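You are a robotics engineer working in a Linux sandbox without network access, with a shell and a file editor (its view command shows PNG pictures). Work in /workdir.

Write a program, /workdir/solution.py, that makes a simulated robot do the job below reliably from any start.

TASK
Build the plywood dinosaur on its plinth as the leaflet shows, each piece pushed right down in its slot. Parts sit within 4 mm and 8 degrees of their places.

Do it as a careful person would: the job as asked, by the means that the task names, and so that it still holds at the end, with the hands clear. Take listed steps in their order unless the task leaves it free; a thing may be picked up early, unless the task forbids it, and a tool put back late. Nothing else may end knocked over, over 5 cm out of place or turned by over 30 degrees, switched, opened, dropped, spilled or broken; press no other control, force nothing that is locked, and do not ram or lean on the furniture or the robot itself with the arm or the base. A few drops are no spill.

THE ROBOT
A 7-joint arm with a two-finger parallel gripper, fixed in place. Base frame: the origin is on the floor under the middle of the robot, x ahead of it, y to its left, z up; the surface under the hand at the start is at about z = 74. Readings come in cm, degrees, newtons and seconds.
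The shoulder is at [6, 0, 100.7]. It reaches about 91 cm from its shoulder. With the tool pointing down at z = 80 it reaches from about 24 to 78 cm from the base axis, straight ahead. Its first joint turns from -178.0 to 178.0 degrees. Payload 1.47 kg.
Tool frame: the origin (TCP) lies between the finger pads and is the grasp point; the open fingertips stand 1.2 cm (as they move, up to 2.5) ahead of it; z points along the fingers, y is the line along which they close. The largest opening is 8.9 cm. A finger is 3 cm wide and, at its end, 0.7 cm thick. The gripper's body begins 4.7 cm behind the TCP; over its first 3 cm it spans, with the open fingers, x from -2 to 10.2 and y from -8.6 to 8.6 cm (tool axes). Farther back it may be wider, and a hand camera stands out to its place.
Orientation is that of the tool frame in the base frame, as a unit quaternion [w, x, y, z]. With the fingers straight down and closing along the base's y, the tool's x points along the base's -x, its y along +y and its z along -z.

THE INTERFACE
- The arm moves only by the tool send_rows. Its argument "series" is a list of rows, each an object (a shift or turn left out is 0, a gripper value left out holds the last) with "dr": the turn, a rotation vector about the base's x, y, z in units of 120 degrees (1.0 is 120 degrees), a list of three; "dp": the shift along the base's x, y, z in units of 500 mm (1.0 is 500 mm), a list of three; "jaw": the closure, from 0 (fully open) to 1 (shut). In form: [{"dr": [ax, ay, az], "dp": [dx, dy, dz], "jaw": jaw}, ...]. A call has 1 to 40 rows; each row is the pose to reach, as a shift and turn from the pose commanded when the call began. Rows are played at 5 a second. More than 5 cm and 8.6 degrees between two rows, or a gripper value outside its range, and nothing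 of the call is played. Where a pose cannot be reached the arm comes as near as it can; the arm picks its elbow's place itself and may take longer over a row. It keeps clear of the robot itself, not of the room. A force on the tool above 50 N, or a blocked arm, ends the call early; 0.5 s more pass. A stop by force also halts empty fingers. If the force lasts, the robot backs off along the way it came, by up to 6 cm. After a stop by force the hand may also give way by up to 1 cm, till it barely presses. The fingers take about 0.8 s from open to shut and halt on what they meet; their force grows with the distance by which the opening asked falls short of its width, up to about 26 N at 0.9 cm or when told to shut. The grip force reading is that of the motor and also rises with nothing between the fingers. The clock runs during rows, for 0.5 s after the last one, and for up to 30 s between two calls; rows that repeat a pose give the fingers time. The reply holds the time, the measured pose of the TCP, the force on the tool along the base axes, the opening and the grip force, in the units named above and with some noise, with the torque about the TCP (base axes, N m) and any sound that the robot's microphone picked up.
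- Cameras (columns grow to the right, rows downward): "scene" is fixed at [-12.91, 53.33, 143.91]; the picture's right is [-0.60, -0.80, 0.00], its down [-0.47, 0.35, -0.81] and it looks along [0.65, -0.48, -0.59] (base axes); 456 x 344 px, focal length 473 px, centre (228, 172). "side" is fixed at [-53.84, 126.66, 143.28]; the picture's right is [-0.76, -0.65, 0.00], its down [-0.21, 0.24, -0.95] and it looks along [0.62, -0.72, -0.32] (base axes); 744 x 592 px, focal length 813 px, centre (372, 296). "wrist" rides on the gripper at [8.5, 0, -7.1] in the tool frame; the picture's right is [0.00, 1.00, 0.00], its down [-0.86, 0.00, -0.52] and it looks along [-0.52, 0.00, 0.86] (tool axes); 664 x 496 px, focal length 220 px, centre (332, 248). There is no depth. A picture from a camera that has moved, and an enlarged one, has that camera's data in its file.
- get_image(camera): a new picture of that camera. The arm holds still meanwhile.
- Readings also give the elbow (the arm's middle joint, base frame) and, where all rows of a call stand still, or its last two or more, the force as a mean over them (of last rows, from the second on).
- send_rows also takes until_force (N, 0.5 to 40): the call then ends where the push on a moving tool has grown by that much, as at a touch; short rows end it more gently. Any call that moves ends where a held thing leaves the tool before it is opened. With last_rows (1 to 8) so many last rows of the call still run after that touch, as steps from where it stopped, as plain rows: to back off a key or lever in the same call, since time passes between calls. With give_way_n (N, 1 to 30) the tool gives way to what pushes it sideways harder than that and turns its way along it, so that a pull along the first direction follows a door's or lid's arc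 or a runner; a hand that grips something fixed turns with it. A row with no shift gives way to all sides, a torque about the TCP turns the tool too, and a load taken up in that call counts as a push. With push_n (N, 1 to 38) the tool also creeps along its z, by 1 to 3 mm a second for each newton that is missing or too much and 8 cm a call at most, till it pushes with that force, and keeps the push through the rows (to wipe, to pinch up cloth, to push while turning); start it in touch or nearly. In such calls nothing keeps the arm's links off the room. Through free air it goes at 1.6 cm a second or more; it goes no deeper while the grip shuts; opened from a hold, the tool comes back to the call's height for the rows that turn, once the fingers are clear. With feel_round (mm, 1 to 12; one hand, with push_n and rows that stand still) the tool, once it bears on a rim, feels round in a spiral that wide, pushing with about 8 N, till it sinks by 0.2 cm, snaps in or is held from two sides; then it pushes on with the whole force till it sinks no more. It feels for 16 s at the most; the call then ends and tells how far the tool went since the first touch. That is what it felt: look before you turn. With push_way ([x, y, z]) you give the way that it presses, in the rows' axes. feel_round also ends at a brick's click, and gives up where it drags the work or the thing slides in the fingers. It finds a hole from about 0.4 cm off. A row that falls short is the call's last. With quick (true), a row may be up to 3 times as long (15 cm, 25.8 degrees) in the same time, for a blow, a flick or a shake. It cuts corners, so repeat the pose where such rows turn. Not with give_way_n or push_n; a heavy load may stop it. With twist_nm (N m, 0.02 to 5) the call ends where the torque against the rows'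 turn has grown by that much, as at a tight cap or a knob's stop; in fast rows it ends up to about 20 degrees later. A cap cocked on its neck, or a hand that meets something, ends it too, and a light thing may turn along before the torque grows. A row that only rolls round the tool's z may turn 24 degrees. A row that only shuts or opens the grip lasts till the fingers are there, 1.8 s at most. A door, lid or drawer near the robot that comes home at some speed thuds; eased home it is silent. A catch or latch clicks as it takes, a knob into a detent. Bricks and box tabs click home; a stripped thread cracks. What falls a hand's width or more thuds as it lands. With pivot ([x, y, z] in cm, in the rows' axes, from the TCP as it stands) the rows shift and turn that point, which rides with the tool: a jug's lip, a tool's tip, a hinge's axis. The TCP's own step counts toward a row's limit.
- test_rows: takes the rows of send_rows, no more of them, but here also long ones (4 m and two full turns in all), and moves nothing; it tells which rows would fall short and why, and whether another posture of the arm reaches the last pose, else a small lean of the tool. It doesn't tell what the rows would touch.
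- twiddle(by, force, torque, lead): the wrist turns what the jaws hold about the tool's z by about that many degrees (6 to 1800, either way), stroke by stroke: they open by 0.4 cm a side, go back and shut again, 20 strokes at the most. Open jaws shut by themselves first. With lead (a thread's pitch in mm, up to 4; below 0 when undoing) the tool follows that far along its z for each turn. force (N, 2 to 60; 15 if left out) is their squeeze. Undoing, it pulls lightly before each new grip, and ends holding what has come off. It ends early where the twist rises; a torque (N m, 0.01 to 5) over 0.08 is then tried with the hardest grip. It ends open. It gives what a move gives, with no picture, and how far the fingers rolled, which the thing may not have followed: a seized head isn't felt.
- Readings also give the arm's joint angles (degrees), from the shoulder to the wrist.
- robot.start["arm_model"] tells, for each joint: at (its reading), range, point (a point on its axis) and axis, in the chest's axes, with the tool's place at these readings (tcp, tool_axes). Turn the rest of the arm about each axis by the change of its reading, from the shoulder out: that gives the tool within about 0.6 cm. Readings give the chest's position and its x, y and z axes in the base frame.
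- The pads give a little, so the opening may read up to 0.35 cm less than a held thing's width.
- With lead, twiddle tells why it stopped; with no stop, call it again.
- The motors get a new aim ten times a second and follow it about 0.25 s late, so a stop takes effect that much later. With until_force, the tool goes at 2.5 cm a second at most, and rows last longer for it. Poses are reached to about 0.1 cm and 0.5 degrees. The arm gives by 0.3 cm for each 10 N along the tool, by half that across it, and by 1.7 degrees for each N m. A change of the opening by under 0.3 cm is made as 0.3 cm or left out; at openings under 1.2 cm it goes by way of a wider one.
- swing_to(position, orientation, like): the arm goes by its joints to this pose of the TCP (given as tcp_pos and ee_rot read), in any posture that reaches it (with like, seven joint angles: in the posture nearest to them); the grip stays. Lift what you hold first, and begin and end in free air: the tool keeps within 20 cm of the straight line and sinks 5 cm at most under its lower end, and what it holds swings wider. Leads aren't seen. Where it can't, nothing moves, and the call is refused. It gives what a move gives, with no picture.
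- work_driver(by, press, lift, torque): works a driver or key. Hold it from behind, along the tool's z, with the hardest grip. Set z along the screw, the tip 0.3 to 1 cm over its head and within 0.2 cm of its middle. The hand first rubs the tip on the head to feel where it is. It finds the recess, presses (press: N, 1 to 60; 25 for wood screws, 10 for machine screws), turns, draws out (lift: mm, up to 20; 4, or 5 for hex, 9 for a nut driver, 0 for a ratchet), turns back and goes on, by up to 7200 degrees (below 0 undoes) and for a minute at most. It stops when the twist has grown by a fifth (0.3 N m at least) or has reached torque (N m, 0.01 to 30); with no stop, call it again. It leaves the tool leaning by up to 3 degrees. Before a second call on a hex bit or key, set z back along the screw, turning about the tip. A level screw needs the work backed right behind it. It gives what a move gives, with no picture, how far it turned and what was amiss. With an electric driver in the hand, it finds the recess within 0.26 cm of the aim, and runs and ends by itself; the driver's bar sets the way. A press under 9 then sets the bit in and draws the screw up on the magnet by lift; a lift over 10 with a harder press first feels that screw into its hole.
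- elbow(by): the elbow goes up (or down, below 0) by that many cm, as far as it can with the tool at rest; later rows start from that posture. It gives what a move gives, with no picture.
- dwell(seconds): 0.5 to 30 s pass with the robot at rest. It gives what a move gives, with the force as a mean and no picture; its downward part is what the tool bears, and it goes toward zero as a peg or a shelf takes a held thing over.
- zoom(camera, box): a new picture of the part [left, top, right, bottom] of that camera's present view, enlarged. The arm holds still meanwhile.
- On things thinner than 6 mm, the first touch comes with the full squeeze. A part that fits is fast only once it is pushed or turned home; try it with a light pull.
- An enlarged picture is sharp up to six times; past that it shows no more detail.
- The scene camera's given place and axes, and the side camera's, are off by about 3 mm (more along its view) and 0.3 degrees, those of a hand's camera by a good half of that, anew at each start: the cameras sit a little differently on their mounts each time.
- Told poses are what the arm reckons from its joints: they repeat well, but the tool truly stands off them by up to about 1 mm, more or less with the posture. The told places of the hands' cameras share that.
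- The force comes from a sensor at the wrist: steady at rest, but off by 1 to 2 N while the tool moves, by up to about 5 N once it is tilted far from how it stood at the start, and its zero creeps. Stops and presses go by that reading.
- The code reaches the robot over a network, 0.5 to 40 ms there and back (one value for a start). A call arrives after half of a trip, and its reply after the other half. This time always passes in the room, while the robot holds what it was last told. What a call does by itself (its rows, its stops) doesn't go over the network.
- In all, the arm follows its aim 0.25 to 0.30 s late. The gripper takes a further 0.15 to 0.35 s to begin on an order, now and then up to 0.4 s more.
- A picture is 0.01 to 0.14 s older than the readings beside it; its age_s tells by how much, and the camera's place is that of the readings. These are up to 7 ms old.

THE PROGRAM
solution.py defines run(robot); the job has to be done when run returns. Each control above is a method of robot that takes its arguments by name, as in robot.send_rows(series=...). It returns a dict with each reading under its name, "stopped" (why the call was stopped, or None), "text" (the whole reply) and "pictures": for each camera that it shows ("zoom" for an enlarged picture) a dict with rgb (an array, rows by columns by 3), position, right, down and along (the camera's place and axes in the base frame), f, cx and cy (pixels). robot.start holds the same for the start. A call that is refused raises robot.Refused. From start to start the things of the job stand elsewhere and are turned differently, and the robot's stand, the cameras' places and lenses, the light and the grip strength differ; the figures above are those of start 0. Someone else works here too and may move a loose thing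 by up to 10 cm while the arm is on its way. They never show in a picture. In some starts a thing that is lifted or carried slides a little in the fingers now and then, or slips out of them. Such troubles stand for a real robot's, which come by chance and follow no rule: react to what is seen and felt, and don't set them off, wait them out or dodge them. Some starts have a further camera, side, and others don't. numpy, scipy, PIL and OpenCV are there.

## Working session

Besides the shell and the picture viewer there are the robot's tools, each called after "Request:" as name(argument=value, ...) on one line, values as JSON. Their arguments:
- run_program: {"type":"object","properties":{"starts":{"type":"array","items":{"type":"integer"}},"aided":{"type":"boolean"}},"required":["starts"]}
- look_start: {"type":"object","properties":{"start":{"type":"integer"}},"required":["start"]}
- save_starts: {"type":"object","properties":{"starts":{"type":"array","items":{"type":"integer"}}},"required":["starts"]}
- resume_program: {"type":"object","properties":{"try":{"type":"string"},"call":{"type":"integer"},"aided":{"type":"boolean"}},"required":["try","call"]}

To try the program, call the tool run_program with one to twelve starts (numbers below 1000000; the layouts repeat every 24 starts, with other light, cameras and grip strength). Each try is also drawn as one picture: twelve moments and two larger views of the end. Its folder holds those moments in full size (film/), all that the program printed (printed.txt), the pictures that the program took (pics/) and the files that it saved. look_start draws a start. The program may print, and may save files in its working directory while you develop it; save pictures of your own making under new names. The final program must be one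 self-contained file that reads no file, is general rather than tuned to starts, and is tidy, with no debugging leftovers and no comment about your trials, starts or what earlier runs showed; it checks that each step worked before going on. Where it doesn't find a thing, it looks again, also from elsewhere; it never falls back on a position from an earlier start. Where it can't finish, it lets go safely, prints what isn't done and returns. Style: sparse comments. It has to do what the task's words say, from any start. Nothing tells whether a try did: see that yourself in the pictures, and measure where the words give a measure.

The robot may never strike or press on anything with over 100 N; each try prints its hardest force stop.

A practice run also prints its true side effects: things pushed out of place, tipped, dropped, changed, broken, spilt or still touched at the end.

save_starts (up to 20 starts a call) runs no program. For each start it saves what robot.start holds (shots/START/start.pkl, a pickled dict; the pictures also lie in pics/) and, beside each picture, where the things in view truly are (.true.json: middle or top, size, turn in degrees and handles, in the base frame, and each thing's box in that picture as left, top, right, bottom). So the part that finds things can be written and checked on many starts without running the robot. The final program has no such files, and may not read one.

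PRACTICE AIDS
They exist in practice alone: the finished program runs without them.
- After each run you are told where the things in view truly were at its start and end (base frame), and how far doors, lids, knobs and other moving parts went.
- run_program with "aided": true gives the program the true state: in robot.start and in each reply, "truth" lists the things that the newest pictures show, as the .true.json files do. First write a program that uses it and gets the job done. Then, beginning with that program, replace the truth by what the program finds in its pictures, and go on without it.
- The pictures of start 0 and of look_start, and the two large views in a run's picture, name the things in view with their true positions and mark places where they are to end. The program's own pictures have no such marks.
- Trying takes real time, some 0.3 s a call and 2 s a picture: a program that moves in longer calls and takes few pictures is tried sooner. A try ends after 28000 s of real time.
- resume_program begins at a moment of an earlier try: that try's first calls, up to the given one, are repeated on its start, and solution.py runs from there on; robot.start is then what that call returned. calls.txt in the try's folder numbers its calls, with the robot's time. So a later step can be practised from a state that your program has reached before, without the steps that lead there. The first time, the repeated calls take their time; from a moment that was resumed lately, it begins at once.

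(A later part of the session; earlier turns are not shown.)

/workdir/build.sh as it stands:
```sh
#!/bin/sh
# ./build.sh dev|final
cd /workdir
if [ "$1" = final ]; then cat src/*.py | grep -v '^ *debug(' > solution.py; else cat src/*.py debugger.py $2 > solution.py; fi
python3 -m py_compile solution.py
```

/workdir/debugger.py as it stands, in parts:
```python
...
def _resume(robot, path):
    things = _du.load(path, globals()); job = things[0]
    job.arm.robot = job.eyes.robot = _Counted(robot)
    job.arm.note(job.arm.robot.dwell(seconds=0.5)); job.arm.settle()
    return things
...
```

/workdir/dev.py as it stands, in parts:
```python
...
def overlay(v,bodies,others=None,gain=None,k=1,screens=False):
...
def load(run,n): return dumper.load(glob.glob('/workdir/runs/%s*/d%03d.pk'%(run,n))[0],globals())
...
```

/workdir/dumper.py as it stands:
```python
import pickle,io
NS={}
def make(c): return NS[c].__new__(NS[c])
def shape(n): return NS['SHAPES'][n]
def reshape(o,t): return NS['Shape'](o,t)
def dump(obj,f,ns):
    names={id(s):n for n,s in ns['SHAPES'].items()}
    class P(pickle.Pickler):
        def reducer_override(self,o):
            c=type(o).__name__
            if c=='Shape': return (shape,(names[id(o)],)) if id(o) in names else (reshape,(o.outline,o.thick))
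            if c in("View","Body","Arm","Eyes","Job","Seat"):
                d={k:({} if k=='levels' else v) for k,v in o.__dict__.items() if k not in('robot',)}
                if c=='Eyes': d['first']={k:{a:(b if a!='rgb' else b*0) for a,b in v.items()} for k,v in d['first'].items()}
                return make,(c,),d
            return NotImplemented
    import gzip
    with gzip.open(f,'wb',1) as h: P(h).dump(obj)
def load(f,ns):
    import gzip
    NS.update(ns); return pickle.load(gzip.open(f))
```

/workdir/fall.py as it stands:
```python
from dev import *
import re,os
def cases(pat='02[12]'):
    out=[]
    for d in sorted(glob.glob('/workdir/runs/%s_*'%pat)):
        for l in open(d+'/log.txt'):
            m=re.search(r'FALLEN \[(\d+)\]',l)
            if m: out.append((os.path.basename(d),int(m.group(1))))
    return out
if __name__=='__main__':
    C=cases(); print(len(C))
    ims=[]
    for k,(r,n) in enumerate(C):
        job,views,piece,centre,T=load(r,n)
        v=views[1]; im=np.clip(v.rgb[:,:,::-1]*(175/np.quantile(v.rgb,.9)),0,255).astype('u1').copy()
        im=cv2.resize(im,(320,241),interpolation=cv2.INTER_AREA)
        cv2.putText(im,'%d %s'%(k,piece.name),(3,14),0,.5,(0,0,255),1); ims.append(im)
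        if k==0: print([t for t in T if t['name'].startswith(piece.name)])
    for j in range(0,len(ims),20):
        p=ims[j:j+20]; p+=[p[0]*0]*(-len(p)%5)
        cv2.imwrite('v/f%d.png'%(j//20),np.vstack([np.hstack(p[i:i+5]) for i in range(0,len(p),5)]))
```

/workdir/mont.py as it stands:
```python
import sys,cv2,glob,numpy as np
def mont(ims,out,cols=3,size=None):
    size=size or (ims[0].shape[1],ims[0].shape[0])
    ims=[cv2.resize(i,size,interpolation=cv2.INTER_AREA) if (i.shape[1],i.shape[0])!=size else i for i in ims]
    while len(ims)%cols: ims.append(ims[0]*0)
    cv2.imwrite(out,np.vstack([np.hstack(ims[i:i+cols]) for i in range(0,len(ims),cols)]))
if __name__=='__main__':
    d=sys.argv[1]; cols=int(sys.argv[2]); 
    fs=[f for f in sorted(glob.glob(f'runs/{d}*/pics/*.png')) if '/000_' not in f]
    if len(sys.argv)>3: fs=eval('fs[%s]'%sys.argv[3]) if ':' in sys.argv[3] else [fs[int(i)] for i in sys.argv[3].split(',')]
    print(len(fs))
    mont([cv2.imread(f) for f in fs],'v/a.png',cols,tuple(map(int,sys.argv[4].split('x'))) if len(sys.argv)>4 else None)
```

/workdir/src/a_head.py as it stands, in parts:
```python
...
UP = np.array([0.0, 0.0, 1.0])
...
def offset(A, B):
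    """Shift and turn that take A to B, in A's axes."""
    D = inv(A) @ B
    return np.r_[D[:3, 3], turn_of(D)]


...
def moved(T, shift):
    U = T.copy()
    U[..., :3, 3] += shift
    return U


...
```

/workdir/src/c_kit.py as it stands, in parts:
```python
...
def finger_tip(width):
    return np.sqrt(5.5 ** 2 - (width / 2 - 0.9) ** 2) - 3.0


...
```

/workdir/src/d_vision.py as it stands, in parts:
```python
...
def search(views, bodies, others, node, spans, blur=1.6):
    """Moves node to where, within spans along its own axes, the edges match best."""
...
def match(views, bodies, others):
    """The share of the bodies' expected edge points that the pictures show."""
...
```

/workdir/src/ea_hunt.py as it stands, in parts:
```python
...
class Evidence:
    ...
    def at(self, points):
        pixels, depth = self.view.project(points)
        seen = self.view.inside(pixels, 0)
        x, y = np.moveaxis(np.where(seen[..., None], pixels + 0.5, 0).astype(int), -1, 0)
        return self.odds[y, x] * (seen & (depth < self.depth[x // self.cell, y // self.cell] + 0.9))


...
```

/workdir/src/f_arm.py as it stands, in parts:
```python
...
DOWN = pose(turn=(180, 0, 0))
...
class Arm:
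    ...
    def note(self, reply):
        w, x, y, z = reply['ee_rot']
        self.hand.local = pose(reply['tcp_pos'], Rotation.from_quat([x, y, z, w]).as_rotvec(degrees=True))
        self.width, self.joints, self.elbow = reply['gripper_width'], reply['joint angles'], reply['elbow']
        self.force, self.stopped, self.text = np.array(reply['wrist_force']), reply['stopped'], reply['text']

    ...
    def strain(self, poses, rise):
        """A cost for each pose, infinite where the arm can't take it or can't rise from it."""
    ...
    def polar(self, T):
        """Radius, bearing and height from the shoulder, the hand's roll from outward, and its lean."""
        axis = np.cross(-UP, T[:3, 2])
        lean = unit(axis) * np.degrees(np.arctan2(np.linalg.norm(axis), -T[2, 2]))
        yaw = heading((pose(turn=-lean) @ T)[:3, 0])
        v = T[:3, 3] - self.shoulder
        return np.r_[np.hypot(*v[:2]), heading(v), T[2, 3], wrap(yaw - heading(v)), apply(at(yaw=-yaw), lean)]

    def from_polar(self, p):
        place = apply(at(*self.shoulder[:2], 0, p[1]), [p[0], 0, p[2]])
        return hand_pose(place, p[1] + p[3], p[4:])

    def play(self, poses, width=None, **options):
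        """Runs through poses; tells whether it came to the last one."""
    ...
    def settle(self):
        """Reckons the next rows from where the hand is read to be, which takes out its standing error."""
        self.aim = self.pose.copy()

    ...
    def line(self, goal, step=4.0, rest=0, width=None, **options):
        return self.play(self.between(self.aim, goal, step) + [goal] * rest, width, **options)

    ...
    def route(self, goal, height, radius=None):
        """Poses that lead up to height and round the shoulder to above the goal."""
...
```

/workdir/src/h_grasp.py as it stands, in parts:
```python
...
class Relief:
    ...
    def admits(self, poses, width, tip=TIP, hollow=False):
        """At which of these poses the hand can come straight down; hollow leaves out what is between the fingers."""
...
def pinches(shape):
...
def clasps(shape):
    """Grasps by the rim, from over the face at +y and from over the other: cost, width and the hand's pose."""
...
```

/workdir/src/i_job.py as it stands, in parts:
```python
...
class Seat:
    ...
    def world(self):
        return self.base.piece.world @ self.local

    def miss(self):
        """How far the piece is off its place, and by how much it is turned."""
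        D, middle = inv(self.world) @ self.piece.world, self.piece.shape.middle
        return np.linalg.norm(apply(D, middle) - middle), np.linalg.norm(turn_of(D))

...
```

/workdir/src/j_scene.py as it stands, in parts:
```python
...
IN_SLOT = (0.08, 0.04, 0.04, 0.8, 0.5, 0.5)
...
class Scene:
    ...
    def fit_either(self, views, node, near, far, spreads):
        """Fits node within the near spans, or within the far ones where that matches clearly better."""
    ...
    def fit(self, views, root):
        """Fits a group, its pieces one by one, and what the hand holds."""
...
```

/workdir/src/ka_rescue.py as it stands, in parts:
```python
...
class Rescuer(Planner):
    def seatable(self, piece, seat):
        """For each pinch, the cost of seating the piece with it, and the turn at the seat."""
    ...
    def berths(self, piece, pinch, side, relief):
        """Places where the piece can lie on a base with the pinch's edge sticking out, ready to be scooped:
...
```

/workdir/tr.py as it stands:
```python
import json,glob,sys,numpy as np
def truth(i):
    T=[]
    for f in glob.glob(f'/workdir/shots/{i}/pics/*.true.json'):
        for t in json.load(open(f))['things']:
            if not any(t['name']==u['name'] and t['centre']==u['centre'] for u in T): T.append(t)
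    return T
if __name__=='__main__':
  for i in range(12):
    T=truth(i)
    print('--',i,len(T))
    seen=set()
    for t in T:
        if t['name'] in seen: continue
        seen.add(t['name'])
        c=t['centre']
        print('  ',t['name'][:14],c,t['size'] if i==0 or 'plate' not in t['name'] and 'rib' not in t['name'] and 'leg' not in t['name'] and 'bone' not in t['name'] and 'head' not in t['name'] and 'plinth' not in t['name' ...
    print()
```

View /workdir/v/a.png

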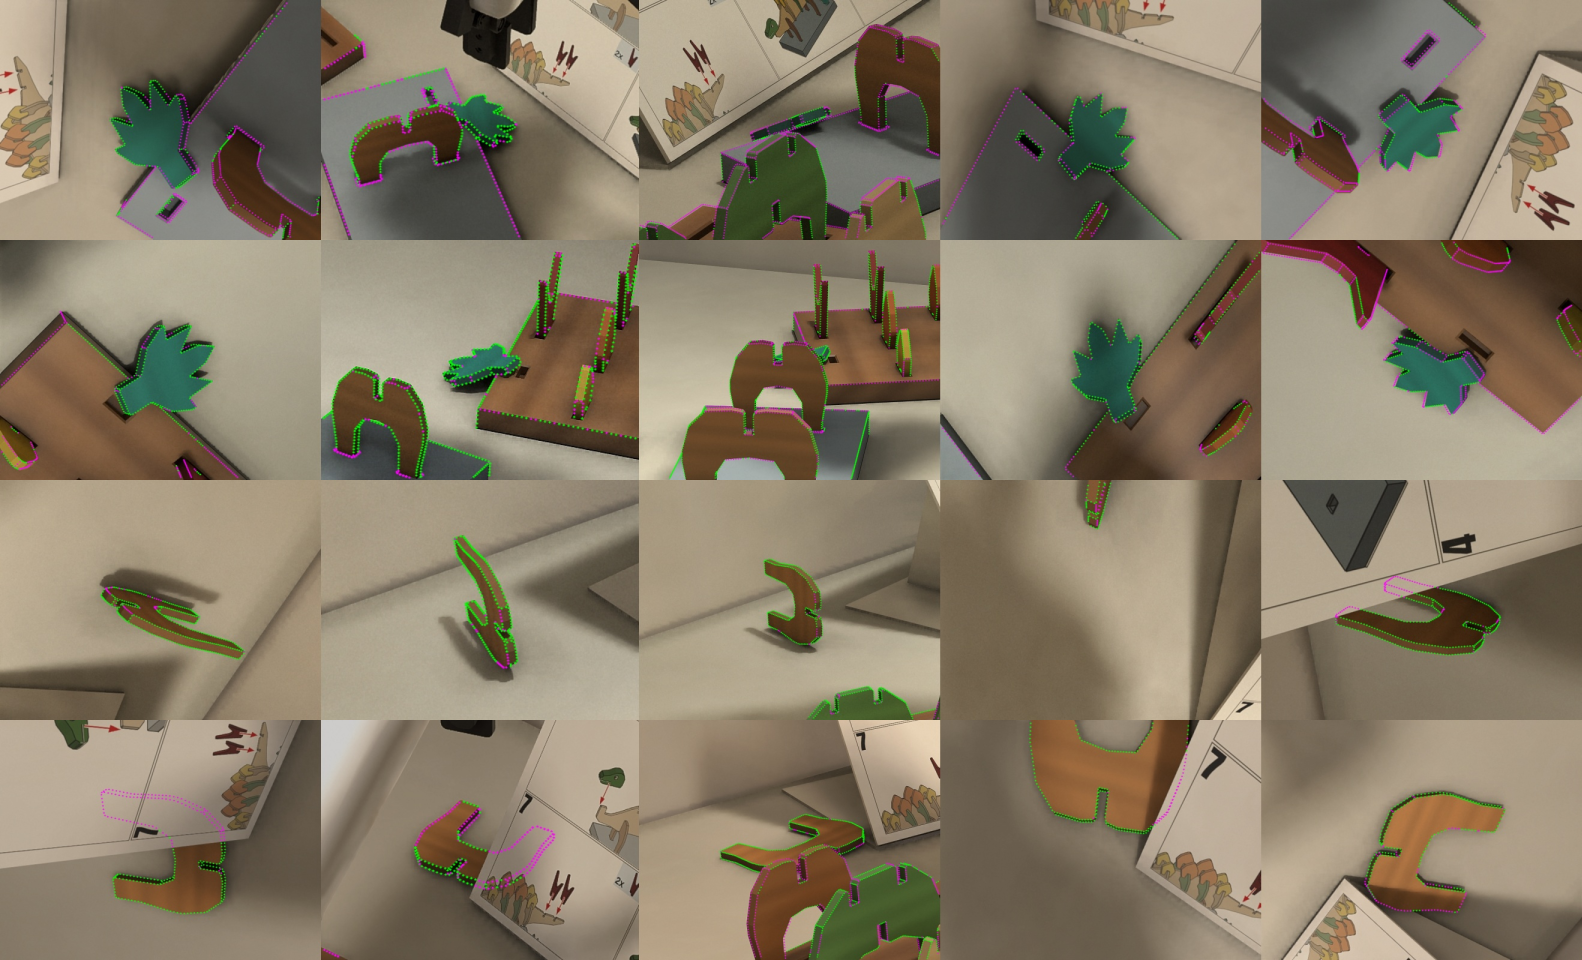

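```bash
cd /workdir && cat t11.py; ls runs/026_start4/*.pk | tail -2; cat > t12.py <<'E'
from dev import *
for run,n in (('026_start4',25),('026_start29',20)):
    job,piece,seat=load(run,n)
    costs,turns=job.seatable(piece,seat)
    options=pinches(piece.shape)
    print(run,'pinches',len(options),'seatable',np.isfinite(costs).sum(),'r',job.arm.polar(at(*piece.middle)@DOWN)[:2])
    tot=costs+[p.cost for p in options]
    relief=job.relief([piece]); up=np.sign(piece.world[2,1])
    for k in np.argsort(tot)[:24]:
        p=options[k]
        print('  %.1f near %.2f centre %.2f far %.2f'%(tot[k],p.near,p.centre,p.far), len(job.berths(piece,p,up*np.sign(p.G[1,1]),relief)) if p.near>1 else '-')
    cc,w,poses=clasps(piece.shape); poses=poses[:,int(up<0)]; hands=piece.world@poses
    st=job.strain(hands,12,True)
    print(len(cc),np.isfinite(st).sum(),[ (round(cc[i],1),round(w[i],1),relief.admits(np.array([hands[i],hands[i]@at(z=-2.5)]),min(w[i]+1.4,8.9),finger_tip(w[i])-.5,True).tolist()) for i in np.argsort(cc)[:12]])
E
python3 t12.py
```

```text
from fall import *
import time
C=cases(); F=pickle.load(open('v/found.pk','rb')); ks=[int(a) for a in sys.argv[1:]] or range(len(C))
def setup(k):
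    job,views,piece,centre,T=load(*C[k]); P,m=F[k]
    piece.parent=Body('loose',None,job.table,inv(job.table.world)@P@at(*piece.shape.middle)); piece.local=at(*-piece.shape.middle); job.bodies.append(piece)
    seat=[s for s in job.seats if s.piece is None][0]
    return job,piece,seat,m
if __name__=='__main__':
  for k in ks:
    job,piece,seat,m=setup(k)
    if m<.5: continue
    t=time.time(); costs,turns=job.seatable(piece,seat)
    c,sc,i=job.best_scoop(piece,costs); out='slope %2.0f over %d'%(90-np.degrees(np.arcsin(abs(piece.world[2,1]))),job.overhung(piece))
    if sc: out+=' SCOOP %.1f angle %d deep %.1f'%(c,sc.angle,TIP-sc.pinch.near)
    job.rng=np.random.default_rng(0); r=job.best_clasp(piece,costs,0)
    if r: out+=' CLASP %.1f w%.1f %s'%(r[0],r[1],r[3].name)
    if not sc and not r:
        c,sc,i=job.best_scoop(piece,np.zeros(len(costs)))
        out+=' ANY %.1f'%c
    print(k,piece.name,out,'t%.1f'%(time.time()-t))
runs/026_start4/d024.pk
runs/026_start4/d025.pk
026_start4 pinches 1704 seatable 236 r [68.44 62.4 ]
  1.2 near 0.20 centre 3.57 far 6.66 -
  1.2 near 0.20 centre 3.57 far 6.66 -
  1.7 near 0.20 centre 3.57 far 6.66 -
  1.7 near 0.20 centre 3.57 far 6.66 -
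  1.7 near 0.20 centre 3.57 far 6.66 -
  1.7 near 0.20 centre 3.57 far 6.66 -
  2.2 near 0.20 centre 3.52 far 6.69 -
  2.2 near 0.20 centre 3.52 far 6.72 -
  2.3 near 0.20 centre 3.57 far 6.66 -
  2.3 near 0.20 centre 3.57 far 6.66 -
  2.3 near 0.20 centre 3.57 far 6.66 -
  2.3 near 0.20 centre 3.57 far 6.66 -
  2.3 near 0.20 centre 3.52 far 6.69 -
  2.4 near 0.20 centre 3.52 far 6.72 -
  2.4 near 0.20 centre 3.52 far 6.69 -
  2.4 near 0.20 centre 3.52 far 6.72 -
  2.5 near 0.20 centre 3.52 far 6.69 -
  2.6 near 0.20 centre 3.52 far 6.72 -
  2.7 near 0.20 centre 3.52 far 6.72 -
  2.7 near 0.20 centre 3.52 far 6.69 -
  2.8 near 0.20 centre 3.52 far 6.72 -
  2.8 near 0.20 centre 3.52 far 6.69 -
  3.0 near 0.20 centre 3.52 far 6.69 -
  3.0 near 0.20 centre 3.52 far 6.72 -
326 0 [(np.float64(0.5), np.float64(6.6), [False, True]), (np.float64(0.5), np.float64(6.6), [False, True]), (np.float64(0.5), np.float64(6.6), [False, True]), (np.float64(0.5), np.float64(6.6), [False, True]), (np.float64(0.5), np.float64(6.6), [False, True]), (np.float64(0.5), np.float64(6.6), [False, True]), (np.float64(0.6), np.float64(6.6), [False, True]), (np.float64(0.6), np.float64(6.6), [False, True]), (np.float64(0.6), np.float64(6.6), [False, True]), (np.float64(0.6), np.float64(6.6), [False, True]), (np.float64(0.8), np.float64(5.1), [False, True]), (np.float64(0.8), np.float64(5.1), [False, True])]
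026_start29 pinches 1704 seatable 396 r [70.72 24.08]
  1.2 near 0.20 centre 3.57 far 6.66 -
  1.2 near 0.20 centre 3.57 far 6.66 -
  1.7 near 0.20 centre 3.57 far 6.66 -
  1.7 near 0.20 centre 3.57 far 6.66 -
  1.8 near 0.20 centre 3.57 far 6.66 -
  1.8 near 0.20 centre 3.57 far 6.66 -
  2.3 near 0.20 centre 3.52 far 6.69 -
  2.3 near 0.20 centre 3.52 far 6.69 -
  2.3 near 0.20 centre 3.52 far 6.72 -
  2.3 near 0.20 centre 3.52 far 6.72 -
  2.4 near 0.20 centre 3.57 far 6.66 -
  2.4 near 0.20 centre 3.57 far 6.66 -
  2.4 near 0.20 centre 3.57 far 6.66 -
  2.4 near 0.20 centre 3.57 far 6.66 -
  2.5 near 0.20 centre 3.52 far 6.69 -
  2.5 near 0.20 centre 3.52 far 6.69 -
  2.5 near 0.20 centre 3.52 far 6.72 -
  2.5 near 0.20 centre 3.52 far 6.72 -
  2.7 near 0.20 centre 3.52 far 6.72 -
  2.7 near 0.20 centre 3.52 far 6.72 -
  2.8 near 0.20 centre 3.52 far 6.69 -
  2.8 near 0.20 centre 3.52 far 6.69 -
  3.1 near 0.20 centre 3.52 far 6.69 -
  3.1 near 0.20 centre 3.52 far 6.69 -
326 0 [(np.float64(0.5), np.float64(6.6), [False, True]), (np.float64(0.5), np.float64(6.6), [False, True]), (np.float64(0.5), np.float64(6.6), [False, True]), (np.float64(0.5), np.float64(6.6), [False, True]), (np.float64(0.5), np.float64(6.6), [False, True]), (np.float64(0.5), np.float64(6.6), [False, True]), (np.float64(0.6), np.float64(6.6), [False, True]), (np.float64(0.6), np.float64(6.6), [False, True]), (np.float64(0.6), np.float64(6.6), [False, True]), (np.float64(0.6), np.float64(6.6), [False, True]), (np.float64(0.8), np.float64(5.1), [False, True]), (np.float64(0.8), np.float64(5.1), [False, True])]
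```

```bash
cd /workdir && python3 - <<'E'
import glob,re,collections,numpy as np
best=collections.defaultdict(list); far=collections.defaultdict(list); bear=[]
for f in glob.glob('runs/0[12][0-9]_*/log.txt'):
    c=collections.defaultdict(list)
    for l in open(f):
        m=re.search(r'candidate ([a-z ]+) \[([^\]]*)\] (\S+) \[([^\]]*)\]',l)
        if 'calibrated' in l: break
        if m: c[m[1]].append([float(x) for x in (m[2]+' '+m[3]+' '+m[4]).split()])
    for k,v in c.items():
        v=np.array(v[-5:]); b=v[np.argmax(v[:,3]+v[:,4])]; best[k].append(b[3:])
        if k=='plinth': bear.append(np.degrees(np.arctan2(b[1],b[0]-6)))
        o=v[np.linalg.norm(v[:,:2]-b[:2],axis=1)>9]
        if len(o): far[k]+=o[:,3:].tolist()
for k in best:
    b=np.array(best[k]); print(k,len(b),'min',b.min(0),b.sum(1).min().round(2),'far max',np.array(far[k]).max(0) if far[k] else None, np.array(far[k]).sum(1).max() if far[k] else None)
print(min(bear),max(bear))
E
python3 - <<'E'
import json,glob,numpy as np
for i in range(12):
    T={}
    for f in glob.glob(f'/workdir/shots/{i}/pics/*.true.json'):
        d=json.load(open(f)); d=d if isinstance(d,list) else d.get('things',d)
        for t in d: T[t['name']]=t
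    if i==0: print(list(T)); print([v for k,v in T.items() if 'leaf' in k or 'instr' in k])
E
```

```text
plinth 49 min [0.54 0.71] 1.4 far max None None
rib rack 49 min [0.37 0.71] 1.12 far max [0.23 0.3 ] 0.53
plate rack 49 min [0.35 0.63] 1.08 far max None None
backbone rack 48 min [0.38 0.52] 0.99 far max [0.48 0.53] 1.01
head 48 min [0.45 0.68] 1.18 far max None None
-4.7011654438366435 60.976341498514984
['dinosaur plinth', 'narrow leg piece', 'wide leg piece', 'backbone piece', 'head piece', 'small rib piece', 'yellow back plate', 'large rib piece', 'orange back plate']
[]
```

```bash
cd /workdir && python3 - <<'E'
import cv2,numpy as np
ims=[cv2.imread(f'shots/{i}/pics/000_scene.png') for i in (0,1,2,3,4,5,6,7,8,9,10,11)]
ims=[cv2.resize(np.clip(i*(190/np.quantile(i,.9)),0,255).astype('u1'),(400,302)) for i in ims]
cv2.imwrite('v/a.png',np.vstack([np.hstack(ims[i:i+4]) for i in (0,4,8)]))
E
```

```text
(no output)
```

View /workdir/v/a.png

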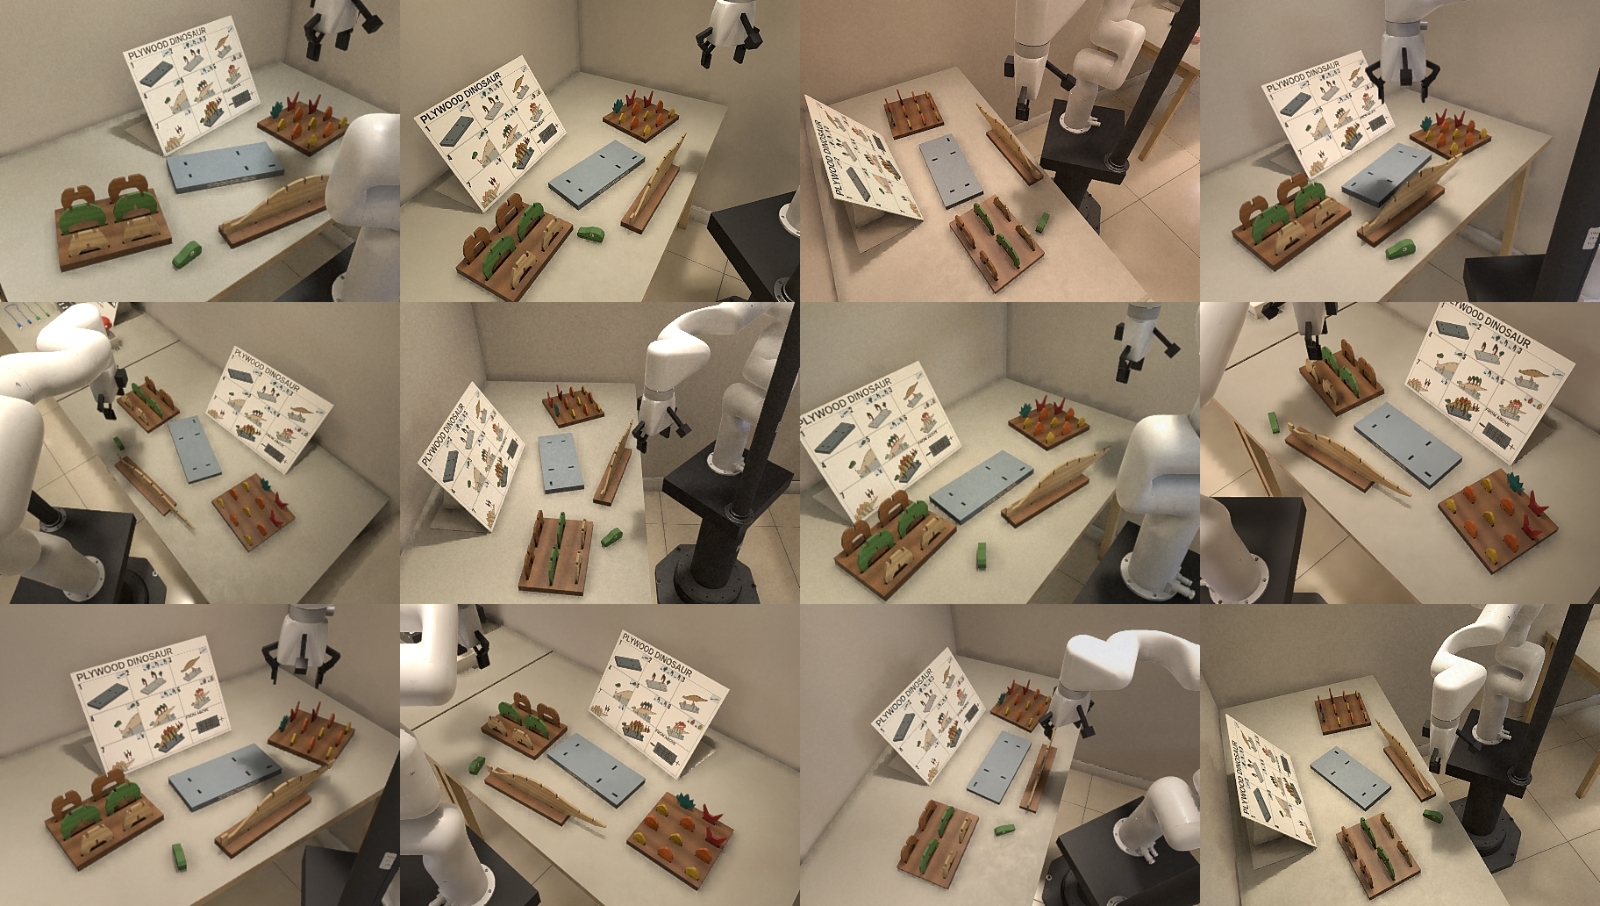

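```bash
cd /workdir && ls runs/026_start49/*.pk | tail -2; sed -n '255,260p' runs/026_start49/calls.txt | cut -c1-120; cat > v/m.py <<'E'
def run(robot):
    job, piece, seat = _resume(robot, '/workdir/runs/026_start49/d042.pk')
    arm = job.arm
    print(arm.joints, arm.elbow, arm.polar(arm.pose))
    arm.line(moved(arm.aim, 15 * UP))
    print(arm.joints, arm.elbow)
    for k in range(2):
        arm.note(robot.elbow(by=40)); print(arm.text[:520].replace('\n', ' | '))
    arm.settle()
    p = arm.polar(arm.aim); p[0] = 55; p[4:] = 0
    print(arm.play(arm.route(arm.from_polar(p), 100)), arm.joints, arm.elbow)
    arm.note(robot.elbow(by=40)); print(arm.joints, arm.elbow)
E
sh build.sh dev v/m.py
```

```text
runs/026_start49/d040.pk
runs/026_start49/d042.pk
255 476.1 s send_rows
256 477.4 s send_rows
257 482.4 s send_rows
258 483.8 s send_rows
259 487.4 s send_rows
260 488.1 s send_rows
```

Request:
resume_program(try="026_start49", call=258, aided=true)

```text
start 49: the program ran to its end; ended at 492 s after 6 calls; force stops 0; side effects: dino rib2 is still touched; picture: runs/027_start49/film.png
truly, at the start (base frame, cm): dinosaur plinth middle [40.7, 45.9, 75.0], turned -62.0 degrees; narrow leg piece middle [20.8, 81.6, 78.8], turned -46.0 degrees; wide leg piece middle [28.8, 73.4, 78.8], turned -46.0 degrees; backbone piece middle [30.9, 29.9, 79.4], turned -47.0 degrees; head piece middle [18.5, 54.9, 75.7], turned -125.0 degrees; small rib piece middle [11.8, 72.3, 78.3], turned -46.0 degrees; yellow back plate middle [53.4, 24.6, 77.1], turned -61.0 degrees; yellow back plate middle [61.8, 20.8, 77.1], turned -61.0 degrees; large rib piece middle [16.2, 77.0, 79.0], turned -46.0 degrees; orange back plate middle [57.0, 18.1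, 77.7], turned -61.0 degrees; orange back plate middle [58.1, 27.3, 77.7], turned -61.0 degrees; large rib piece middle [24.3, 68.6, 79.0], turned -46.0 degrees; orange back plate middle [65.5, 14.3, 77.7], turned -61.0 degrees; orange back plate middle [66.6, 23.5, 77.7], turned -61.0 degrees; small rib piece middle [19.4, 64.3, 78.3], turned -46.0 degrees; yellow back plate middle [60.7, 11.6, 77.1], turned -61.0 degrees
truly, at the end (base frame, cm): dinosaur plinth middle [40.7, 45.9, 75.0], turned -62.0 degrees; narrow leg piece middle [36.0, 54.7, 78.8], turned -152.0 degrees; wide leg piece middle [43.1, 41.5, 78.8], turned -152.0 degrees; backbone piece middle [41.6, 44.2, 84.3], turned -62.0 degrees; head piece middle [31.8, 62.7, 84.8], turned -62.0 degrees; small rib piece middle [37.2, 52.5, 84.8], turned 24.0 degrees; yellow back plate middle [53.3, 24.6, 77.1], turned -61.0 degrees; yellow back plate middle [61.8, 20.8, 77.1], turned -60.0 degrees; large rib piece middle [14.8, 73.3, 79.0], turned -45.0 degrees; orange back plate middle [57.0, 18.1, 77.7], turned -60.0 degrees; orange back plate middle [58.1, 27.3, 77.7], turned -61.0 degrees; large rib piece middle [37.1, 46.1, 95.4], turned -47.0 degrees; orange back plate middle [65.5, 14.3, 77.7], turned -60.0 degrees; orange back plate middle [66.6, 23.5, 77.7], turned -60.0 degrees; small rib piece middle [18.0, 60.8, 78.3], turned -45.0 degrees; yellow back plate middle [60.7, 11.6, 77.1], turned -60.0 degrees
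[120.4, -86.2, -78.7, 170.7, -114.5, 75.6, 163.9] [25.2, -22.5, 103.69] [  35.9    53.61   85.9  -100.83   37.91   -0.23    0.  ]
[129.3, -85.7, -44.6, 158.0, -81.2, 87.8, 158.0] [27.2, -20.0, 106.58]
clock: 488.0 | tcp_pos: [27.22, 28.9, 100.9] | ee_rot: [-0.297, 0.867, -0.379, 0.132] | wrist_force: [0.1, -0.1, -0.6] | moment: [0.01, -0.01, -0.01] | gripper_width: 0.61 | finger_force: 27.4 | joint angles: [68.8, -51.2, -12.7, 163.7, -35.7, 33.9, 129.0] | elbow: [0.01, -18.71, 123.09] | out of reach, approached as far as the arm can: row 1 | chest position: [-0.01, 0.0, 100.7] | chest axes: [[1.0, 0.0, 0.0], [0.0, 1.0, 0.0], [0.0, 0.0, 1.0]]
clock: 488.8 | tcp_pos: [27.22, 28.89, 100.92] | ee_rot: [-0.297, 0.866, -0.38, 0.131] | wrist_force: [0.2, -0.1, -0.6] | moment: [0.02, -0.01, -0.01] | gripper_width: 0.61 | finger_force: 27.7 | joint angles: [68.9, -51.2, -12.7, 163.7, -35.8, 34.0, 129.1] | elbow: [-0.01, -18.69, 123.0] | out of reach, approached as far as the arm can: row 1 | chest position: [-0.01, 0.0, 100.7] | chest axes: [[1.0, 0.0, 0.0], [0.0, 1.0, 0.0], [0.0, 0.0, 1.0]]
True [78.0, 15.8, -28.4, 92.4, 8.0, 73.5, 95.6] [11.01, 11.59, 127.59]
[78.0, 15.7, -28.4, 92.5, 7.9, 73.4, 95.7] [10.98, 11.61, 127.69]
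```

```bash
cd /workdir && cp -r src src_old_027 && python3 - <<'E'
import glob,re,numpy as np,collections
S=collections.defaultdict(list)
for f in glob.glob('runs/01[79]_*/log.txt'):
    cur=None
    for l in open(f):
        if '=====' in l: cur=l.split('===== ')[1].strip()
        m=re.search(r'check \[([^\]]*)\]',l)
        if m:
            v=[float(x) for x in m[1].split()]
            if len(v)==8: S[cur].append(v[:4])
for k,v in S.items():
    v=np.array(v); print(k,len(v),'min',v.min(0),'min of pooled',np.round([(v[:,:2].mean(1)).min(),v[:,2:].mean(1).min(),v.mean(1).min()],2))
E
```

```text
(no output)
```

```bash
cd /workdir && ls runs | tr '\n' ' '; grep -h -B2 seated runs/019_start3/log.txt | tail -9 | cut -c1-220
```

```text
002_start1 003_start0 004_start0 005_start0 006_start0 007_start0 008_start0 009_start0 010_start0 011_start0 012_start1 012_start3 012_start4 012_start5 013_start4 014_start4 015_start4 016_start4 017_start1 017_start2 018_start10 018_start3 018_start6 018_start7 018_start8 018_start9 019_start10 019_start11 019_start24 019_start28 019_start29 019_start3 019_start31 019_start6 019_start8 019_start9 020_start0 020_start100 020_start11 020_start28 020_start33 020_start5 020_start53 020_start56 020_start72 021_start5 022_start0 022_start100 022_start28 022_start33 022_start53 022_start56 022_start72 022_start76 023_start0 024_start0 025_start0 026_start0 026_start29 026_start34 026_start4 026_start49 026_start59 026_start9 027_start49    56 seated [('yellow plate', array([0.01, 0.21]))] 
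--
   58 play 5 {} None off [-0.01  0.01  0.03] F [ 0.1 -0.4  0.1] w 1.8 None 
   59   fit hold [0. 0. 0. 0. 0. 0.] root [ 0.03 -0.   -0.01 -0.05] piece [-0.   -0.01  0.01 -0.02  0.03 -0.26] [0.84 0.8  0.85 0.84 0.9  0.83 0.84 0.86] [059]
   59 seated [('tail spikes', array([0.02, 0.26]))] 
--
   60 play 5 {} None off [ 0.02  0.   -0.04] F [-0.1 -0.4 -0.1] w 1.8 None 
   61   fit hold [0. 0. 0. 0. 0. 0.] root [0.02 0.   0.02 0.01] piece [-0.04  0.01  0.   -0.07  0.17 -0.07] [0.78 0.74 0.81 0.85 0.84 0.83 0.85 0.85] [062]
   61 seated [('tail spikes', array([0.03, 0.2 ]))] 
```

```bash
cd /workdir && python3 - <<'E'
import glob,re,numpy as np,collections
S=collections.defaultdict(list); P=collections.defaultdict(list); H=collections.defaultdict(list); M=collections.defaultdict(list)
for f in glob.glob('runs/01[79]_*/log.txt'):
    cur=None; last=None; mode=None
    for l in open(f):
        if '=====' in l: cur=l.split('===== ')[1].strip()
        if ' take ' in l: mode='take'
        if 'fit hold' in l:
            v=[float(x) for x in re.findall(r'\[([^\]]*)\]',l)[3].split()]
            if len(v)==8:
                last=v[:4]
                if mode=='take': P[cur].append(last); mode='held'
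                elif mode=='held': H[cur].append(last); mode=None
        if 'seated' in l and last:
            S[cur].append(last); M[cur].append([float(x) for x in re.search(r'array\(\[([^\]]*)',l)[1].split(',')])
for name,D in (('seated',S),('take',P),('held',H)):
  print(name)
  for k,v in D.items():
    v=np.array(v); print('  %-12s'%k,len(v),'min',v.min(0),'pooled',np.round([(v[:,:2].mean(1)).min(),v[:,2:].mean(1).min(),v.mean(1).min()],2), np.max(M[k],0) if D is S else '')
E
```

```text
seated
  wide leg     12 min [0.81 0.79 0.45 0.53] pooled [0.81 0.52 0.66] [0.05 0.32]
  narrow leg   12 min [0.72 0.78 0.31 0.56] pooled [0.8  0.44 0.68] [0.06 0.26]
  fern         11 min [0.7  0.7  0.72 0.65] pooled [0.72 0.71 0.74] [0.05 0.49]
  backbone     10 min [0.78 0.81 0.49 0.62] pooled [0.8  0.56 0.69] [0.08 0.18]
  head         10 min [0.7  0.76 0.94 0.84] pooled [0.76 0.9  0.83] [0.09 2.89]
  small rib    20 min [0.71 0.66 0.64 0.59] pooled [0.76 0.62 0.72] [0.03 0.5 ]
  large rib    20 min [0.57 0.67 0.71 0.87] pooled [0.7  0.8  0.78] [0.02 0.42]
  yellow plate 40 min [0.16 0.1  0.7  0.62] pooled [0.17 0.7  0.43] [0.13 2.88]
  orange plate 40 min [0.06 0.15 0.63 0.56] pooled [0.1  0.66 0.44] [0.2  2.38]
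  tail spikes  20 min [0.78 0.6  0.81 0.77] pooled [0.7  0.81 0.77] [0.03 0.61]
take
  wide leg     24 min [0.75 0.75 0.45 0.81] pooled [0.79 0.63 0.74] 
  narrow leg   12 min [0.64 0.79 0.42 0.81] pooled [0.72 0.62 0.7 ] 
  fern         11 min [0.81 0.69 0.68 0.67] pooled [0.78 0.7  0.76] 
  backbone     11 min [0.7  0.73 0.61 0.74] pooled [0.76 0.68 0.73] 
  head         11 min [0.04 0.04 0.05 0.05] pooled [0.04 0.05 0.04] 
  small rib    20 min [0.68 0.29 0.64 0.68] pooled [0.48 0.71 0.63] 
  large rib    20 min [0.71 0.81 0.79 0.88] pooled [0.82 0.84 0.83] 
  yellow plate 40 min [0.6  0.51 0.77 0.36] pooled [0.7  0.61 0.67] 
  orange plate 40 min [0.69 0.67 0.74 0.7 ] pooled [0.76 0.74 0.77] 
  tail spikes  20 min [0.78 0.67 0.8  0.72] pooled [0.77 0.77 0.78] 
held
  wide leg     12 min [0.59 0.35 0.24 0.51] pooled [0.47 0.39 0.56] 
  narrow leg   12 min [0.66 0.81 0.16 0.52] pooled [0.76 0.36 0.6 ] 
  fern         11 min [0.55 0.65 0.47 0.68] pooled [0.69 0.58 0.64] 
  backbone     10 min [0.73 0.8  0.47 0.54] pooled [0.78 0.51 0.65] 
  head         10 min [0.47 0.72 0.78 0.89] pooled [0.65 0.86 0.76] 
  small rib    20 min [0.54 0.71 0.43 0.62] pooled [0.69 0.6  0.67] 
  large rib    20 min [0.59 0.78 0.62 0.81] pooled [0.75 0.73 0.78] 
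  yellow plate 40 min [0.09 0.54 0.48 0.59] pooled [0.47 0.62 0.59] 
  orange plate 40 min [0.52 0.62 0.34 0.66] pooled [0.63 0.61 0.64] 
  tail spikes  20 min [0.34 0.61 0.37 0.68] pooled [0.53 0.6  0.61] 
```

```bash
cd /workdir && cat > t13.py <<'E'
from dev import *
import re
low=[]
for f in sorted(glob.glob('runs/019_*/log.txt')):
    last=None
    for l in open(f):
        if 'fit hold' in l: last=l
        if 'seated' in l and 'plate' in l:
            b=re.findall(r'\[([^\]]*)\]',last); v=[float(x) for x in b[3].split()]
            if np.mean(v[:2])<.5: low.append((f.split('/')[1],int(b[4]),v[:4]))
print(len(low))
ims=[]
for run,n,v in low:
    job,views,root=load(run,n)
    seat=[s for s in job.seats if s.piece][-1]
    job.fit(views,root)
    a=[match([w],[seat.piece],job.bodies) for w in views]
    seat.piece.local=seat.local
    job.fit_either(views,seat.piece,(0,0,0,2.5,2.5,2.5),(0.2,0,1.3,0,5,0),IN_SLOT)
    b=[match([w],[seat.piece],job.bodies) for w in views]
    print(run,n,seat.kind,np.round(a,2),np.round(b,2),offset(seat.world,seat.piece.world),np.array(seat.miss()))
    if len(ims)<6: ims.append(np.hstack([cv2.resize(overlay(w,job.bodies),(480,360),interpolation=cv2.INTER_AREA) for w in views]))
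cv2.imwrite('v/a.png',np.vstack(ims[:3]))
E
python3 t13.py
```

```text
8Traceback (most recent call last):
  File "/workdir/t13.py", line 16, in <module>
    job.fit(views,root)
    ~~~~~~~^^^^^^^^^^^^
  File "<string>", line 1246, in fit
AttributeError: 'Body' object has no attribute 'rest'
```

```bash
cd /workdir && sed -i "s/^    job.fit(views,root)$/    for b in job.bodies: b.rest=b.local\n    job.fit(views,root)/" t13.py && python3 t13.py
```

```text
8
019_start10 55 yellow plate [0.34 0.64] [0.79 0.66] [-0.    0.01 -0.01 -0.07 -0.07 -0.22] [0.02 0.24]
019_start10 58 yellow plate [0.16 0.76] [0.76 0.74] [-0.02 -0.03  0.01 -0.04 -0.08 -0.25] [0.04 0.27]
019_start11 49 orange plate [0.42 0.39] [0.85 0.75] [ 0.01 -0.01  0.   -0.12 -0.15  0.03] [0.01 0.19]
019_start29 34 yellow plate [0.24 0.1 ] [0.59 0.69] [ 0.02  0.01 -0.01 -0.05  0.04  0.13] [0.02 0.14]
019_start29 47 orange plate [0.06 0.15] [0.71 0.77] [ 0.    0.02  0.    0.02  0.01 -0.2 ] [0.02 0.21]
019_start29 50 orange plate [0.18 0.71] [0.77 0.89] [ 0.01 -0.02 -0.    0.12 -0.02 -0.11] [0.03 0.17]
019_start3 35 yellow plate [0. 0.] [0. 0.] [0. 0. 0. 0. 0. 0.] [0. 0.]
019_start3 53 yellow plate [0.   0.88] [0.   0.88] [ 0.03 -0.01  0.01 -0.01 -0.18  0.01] [0.02 0.18]
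```

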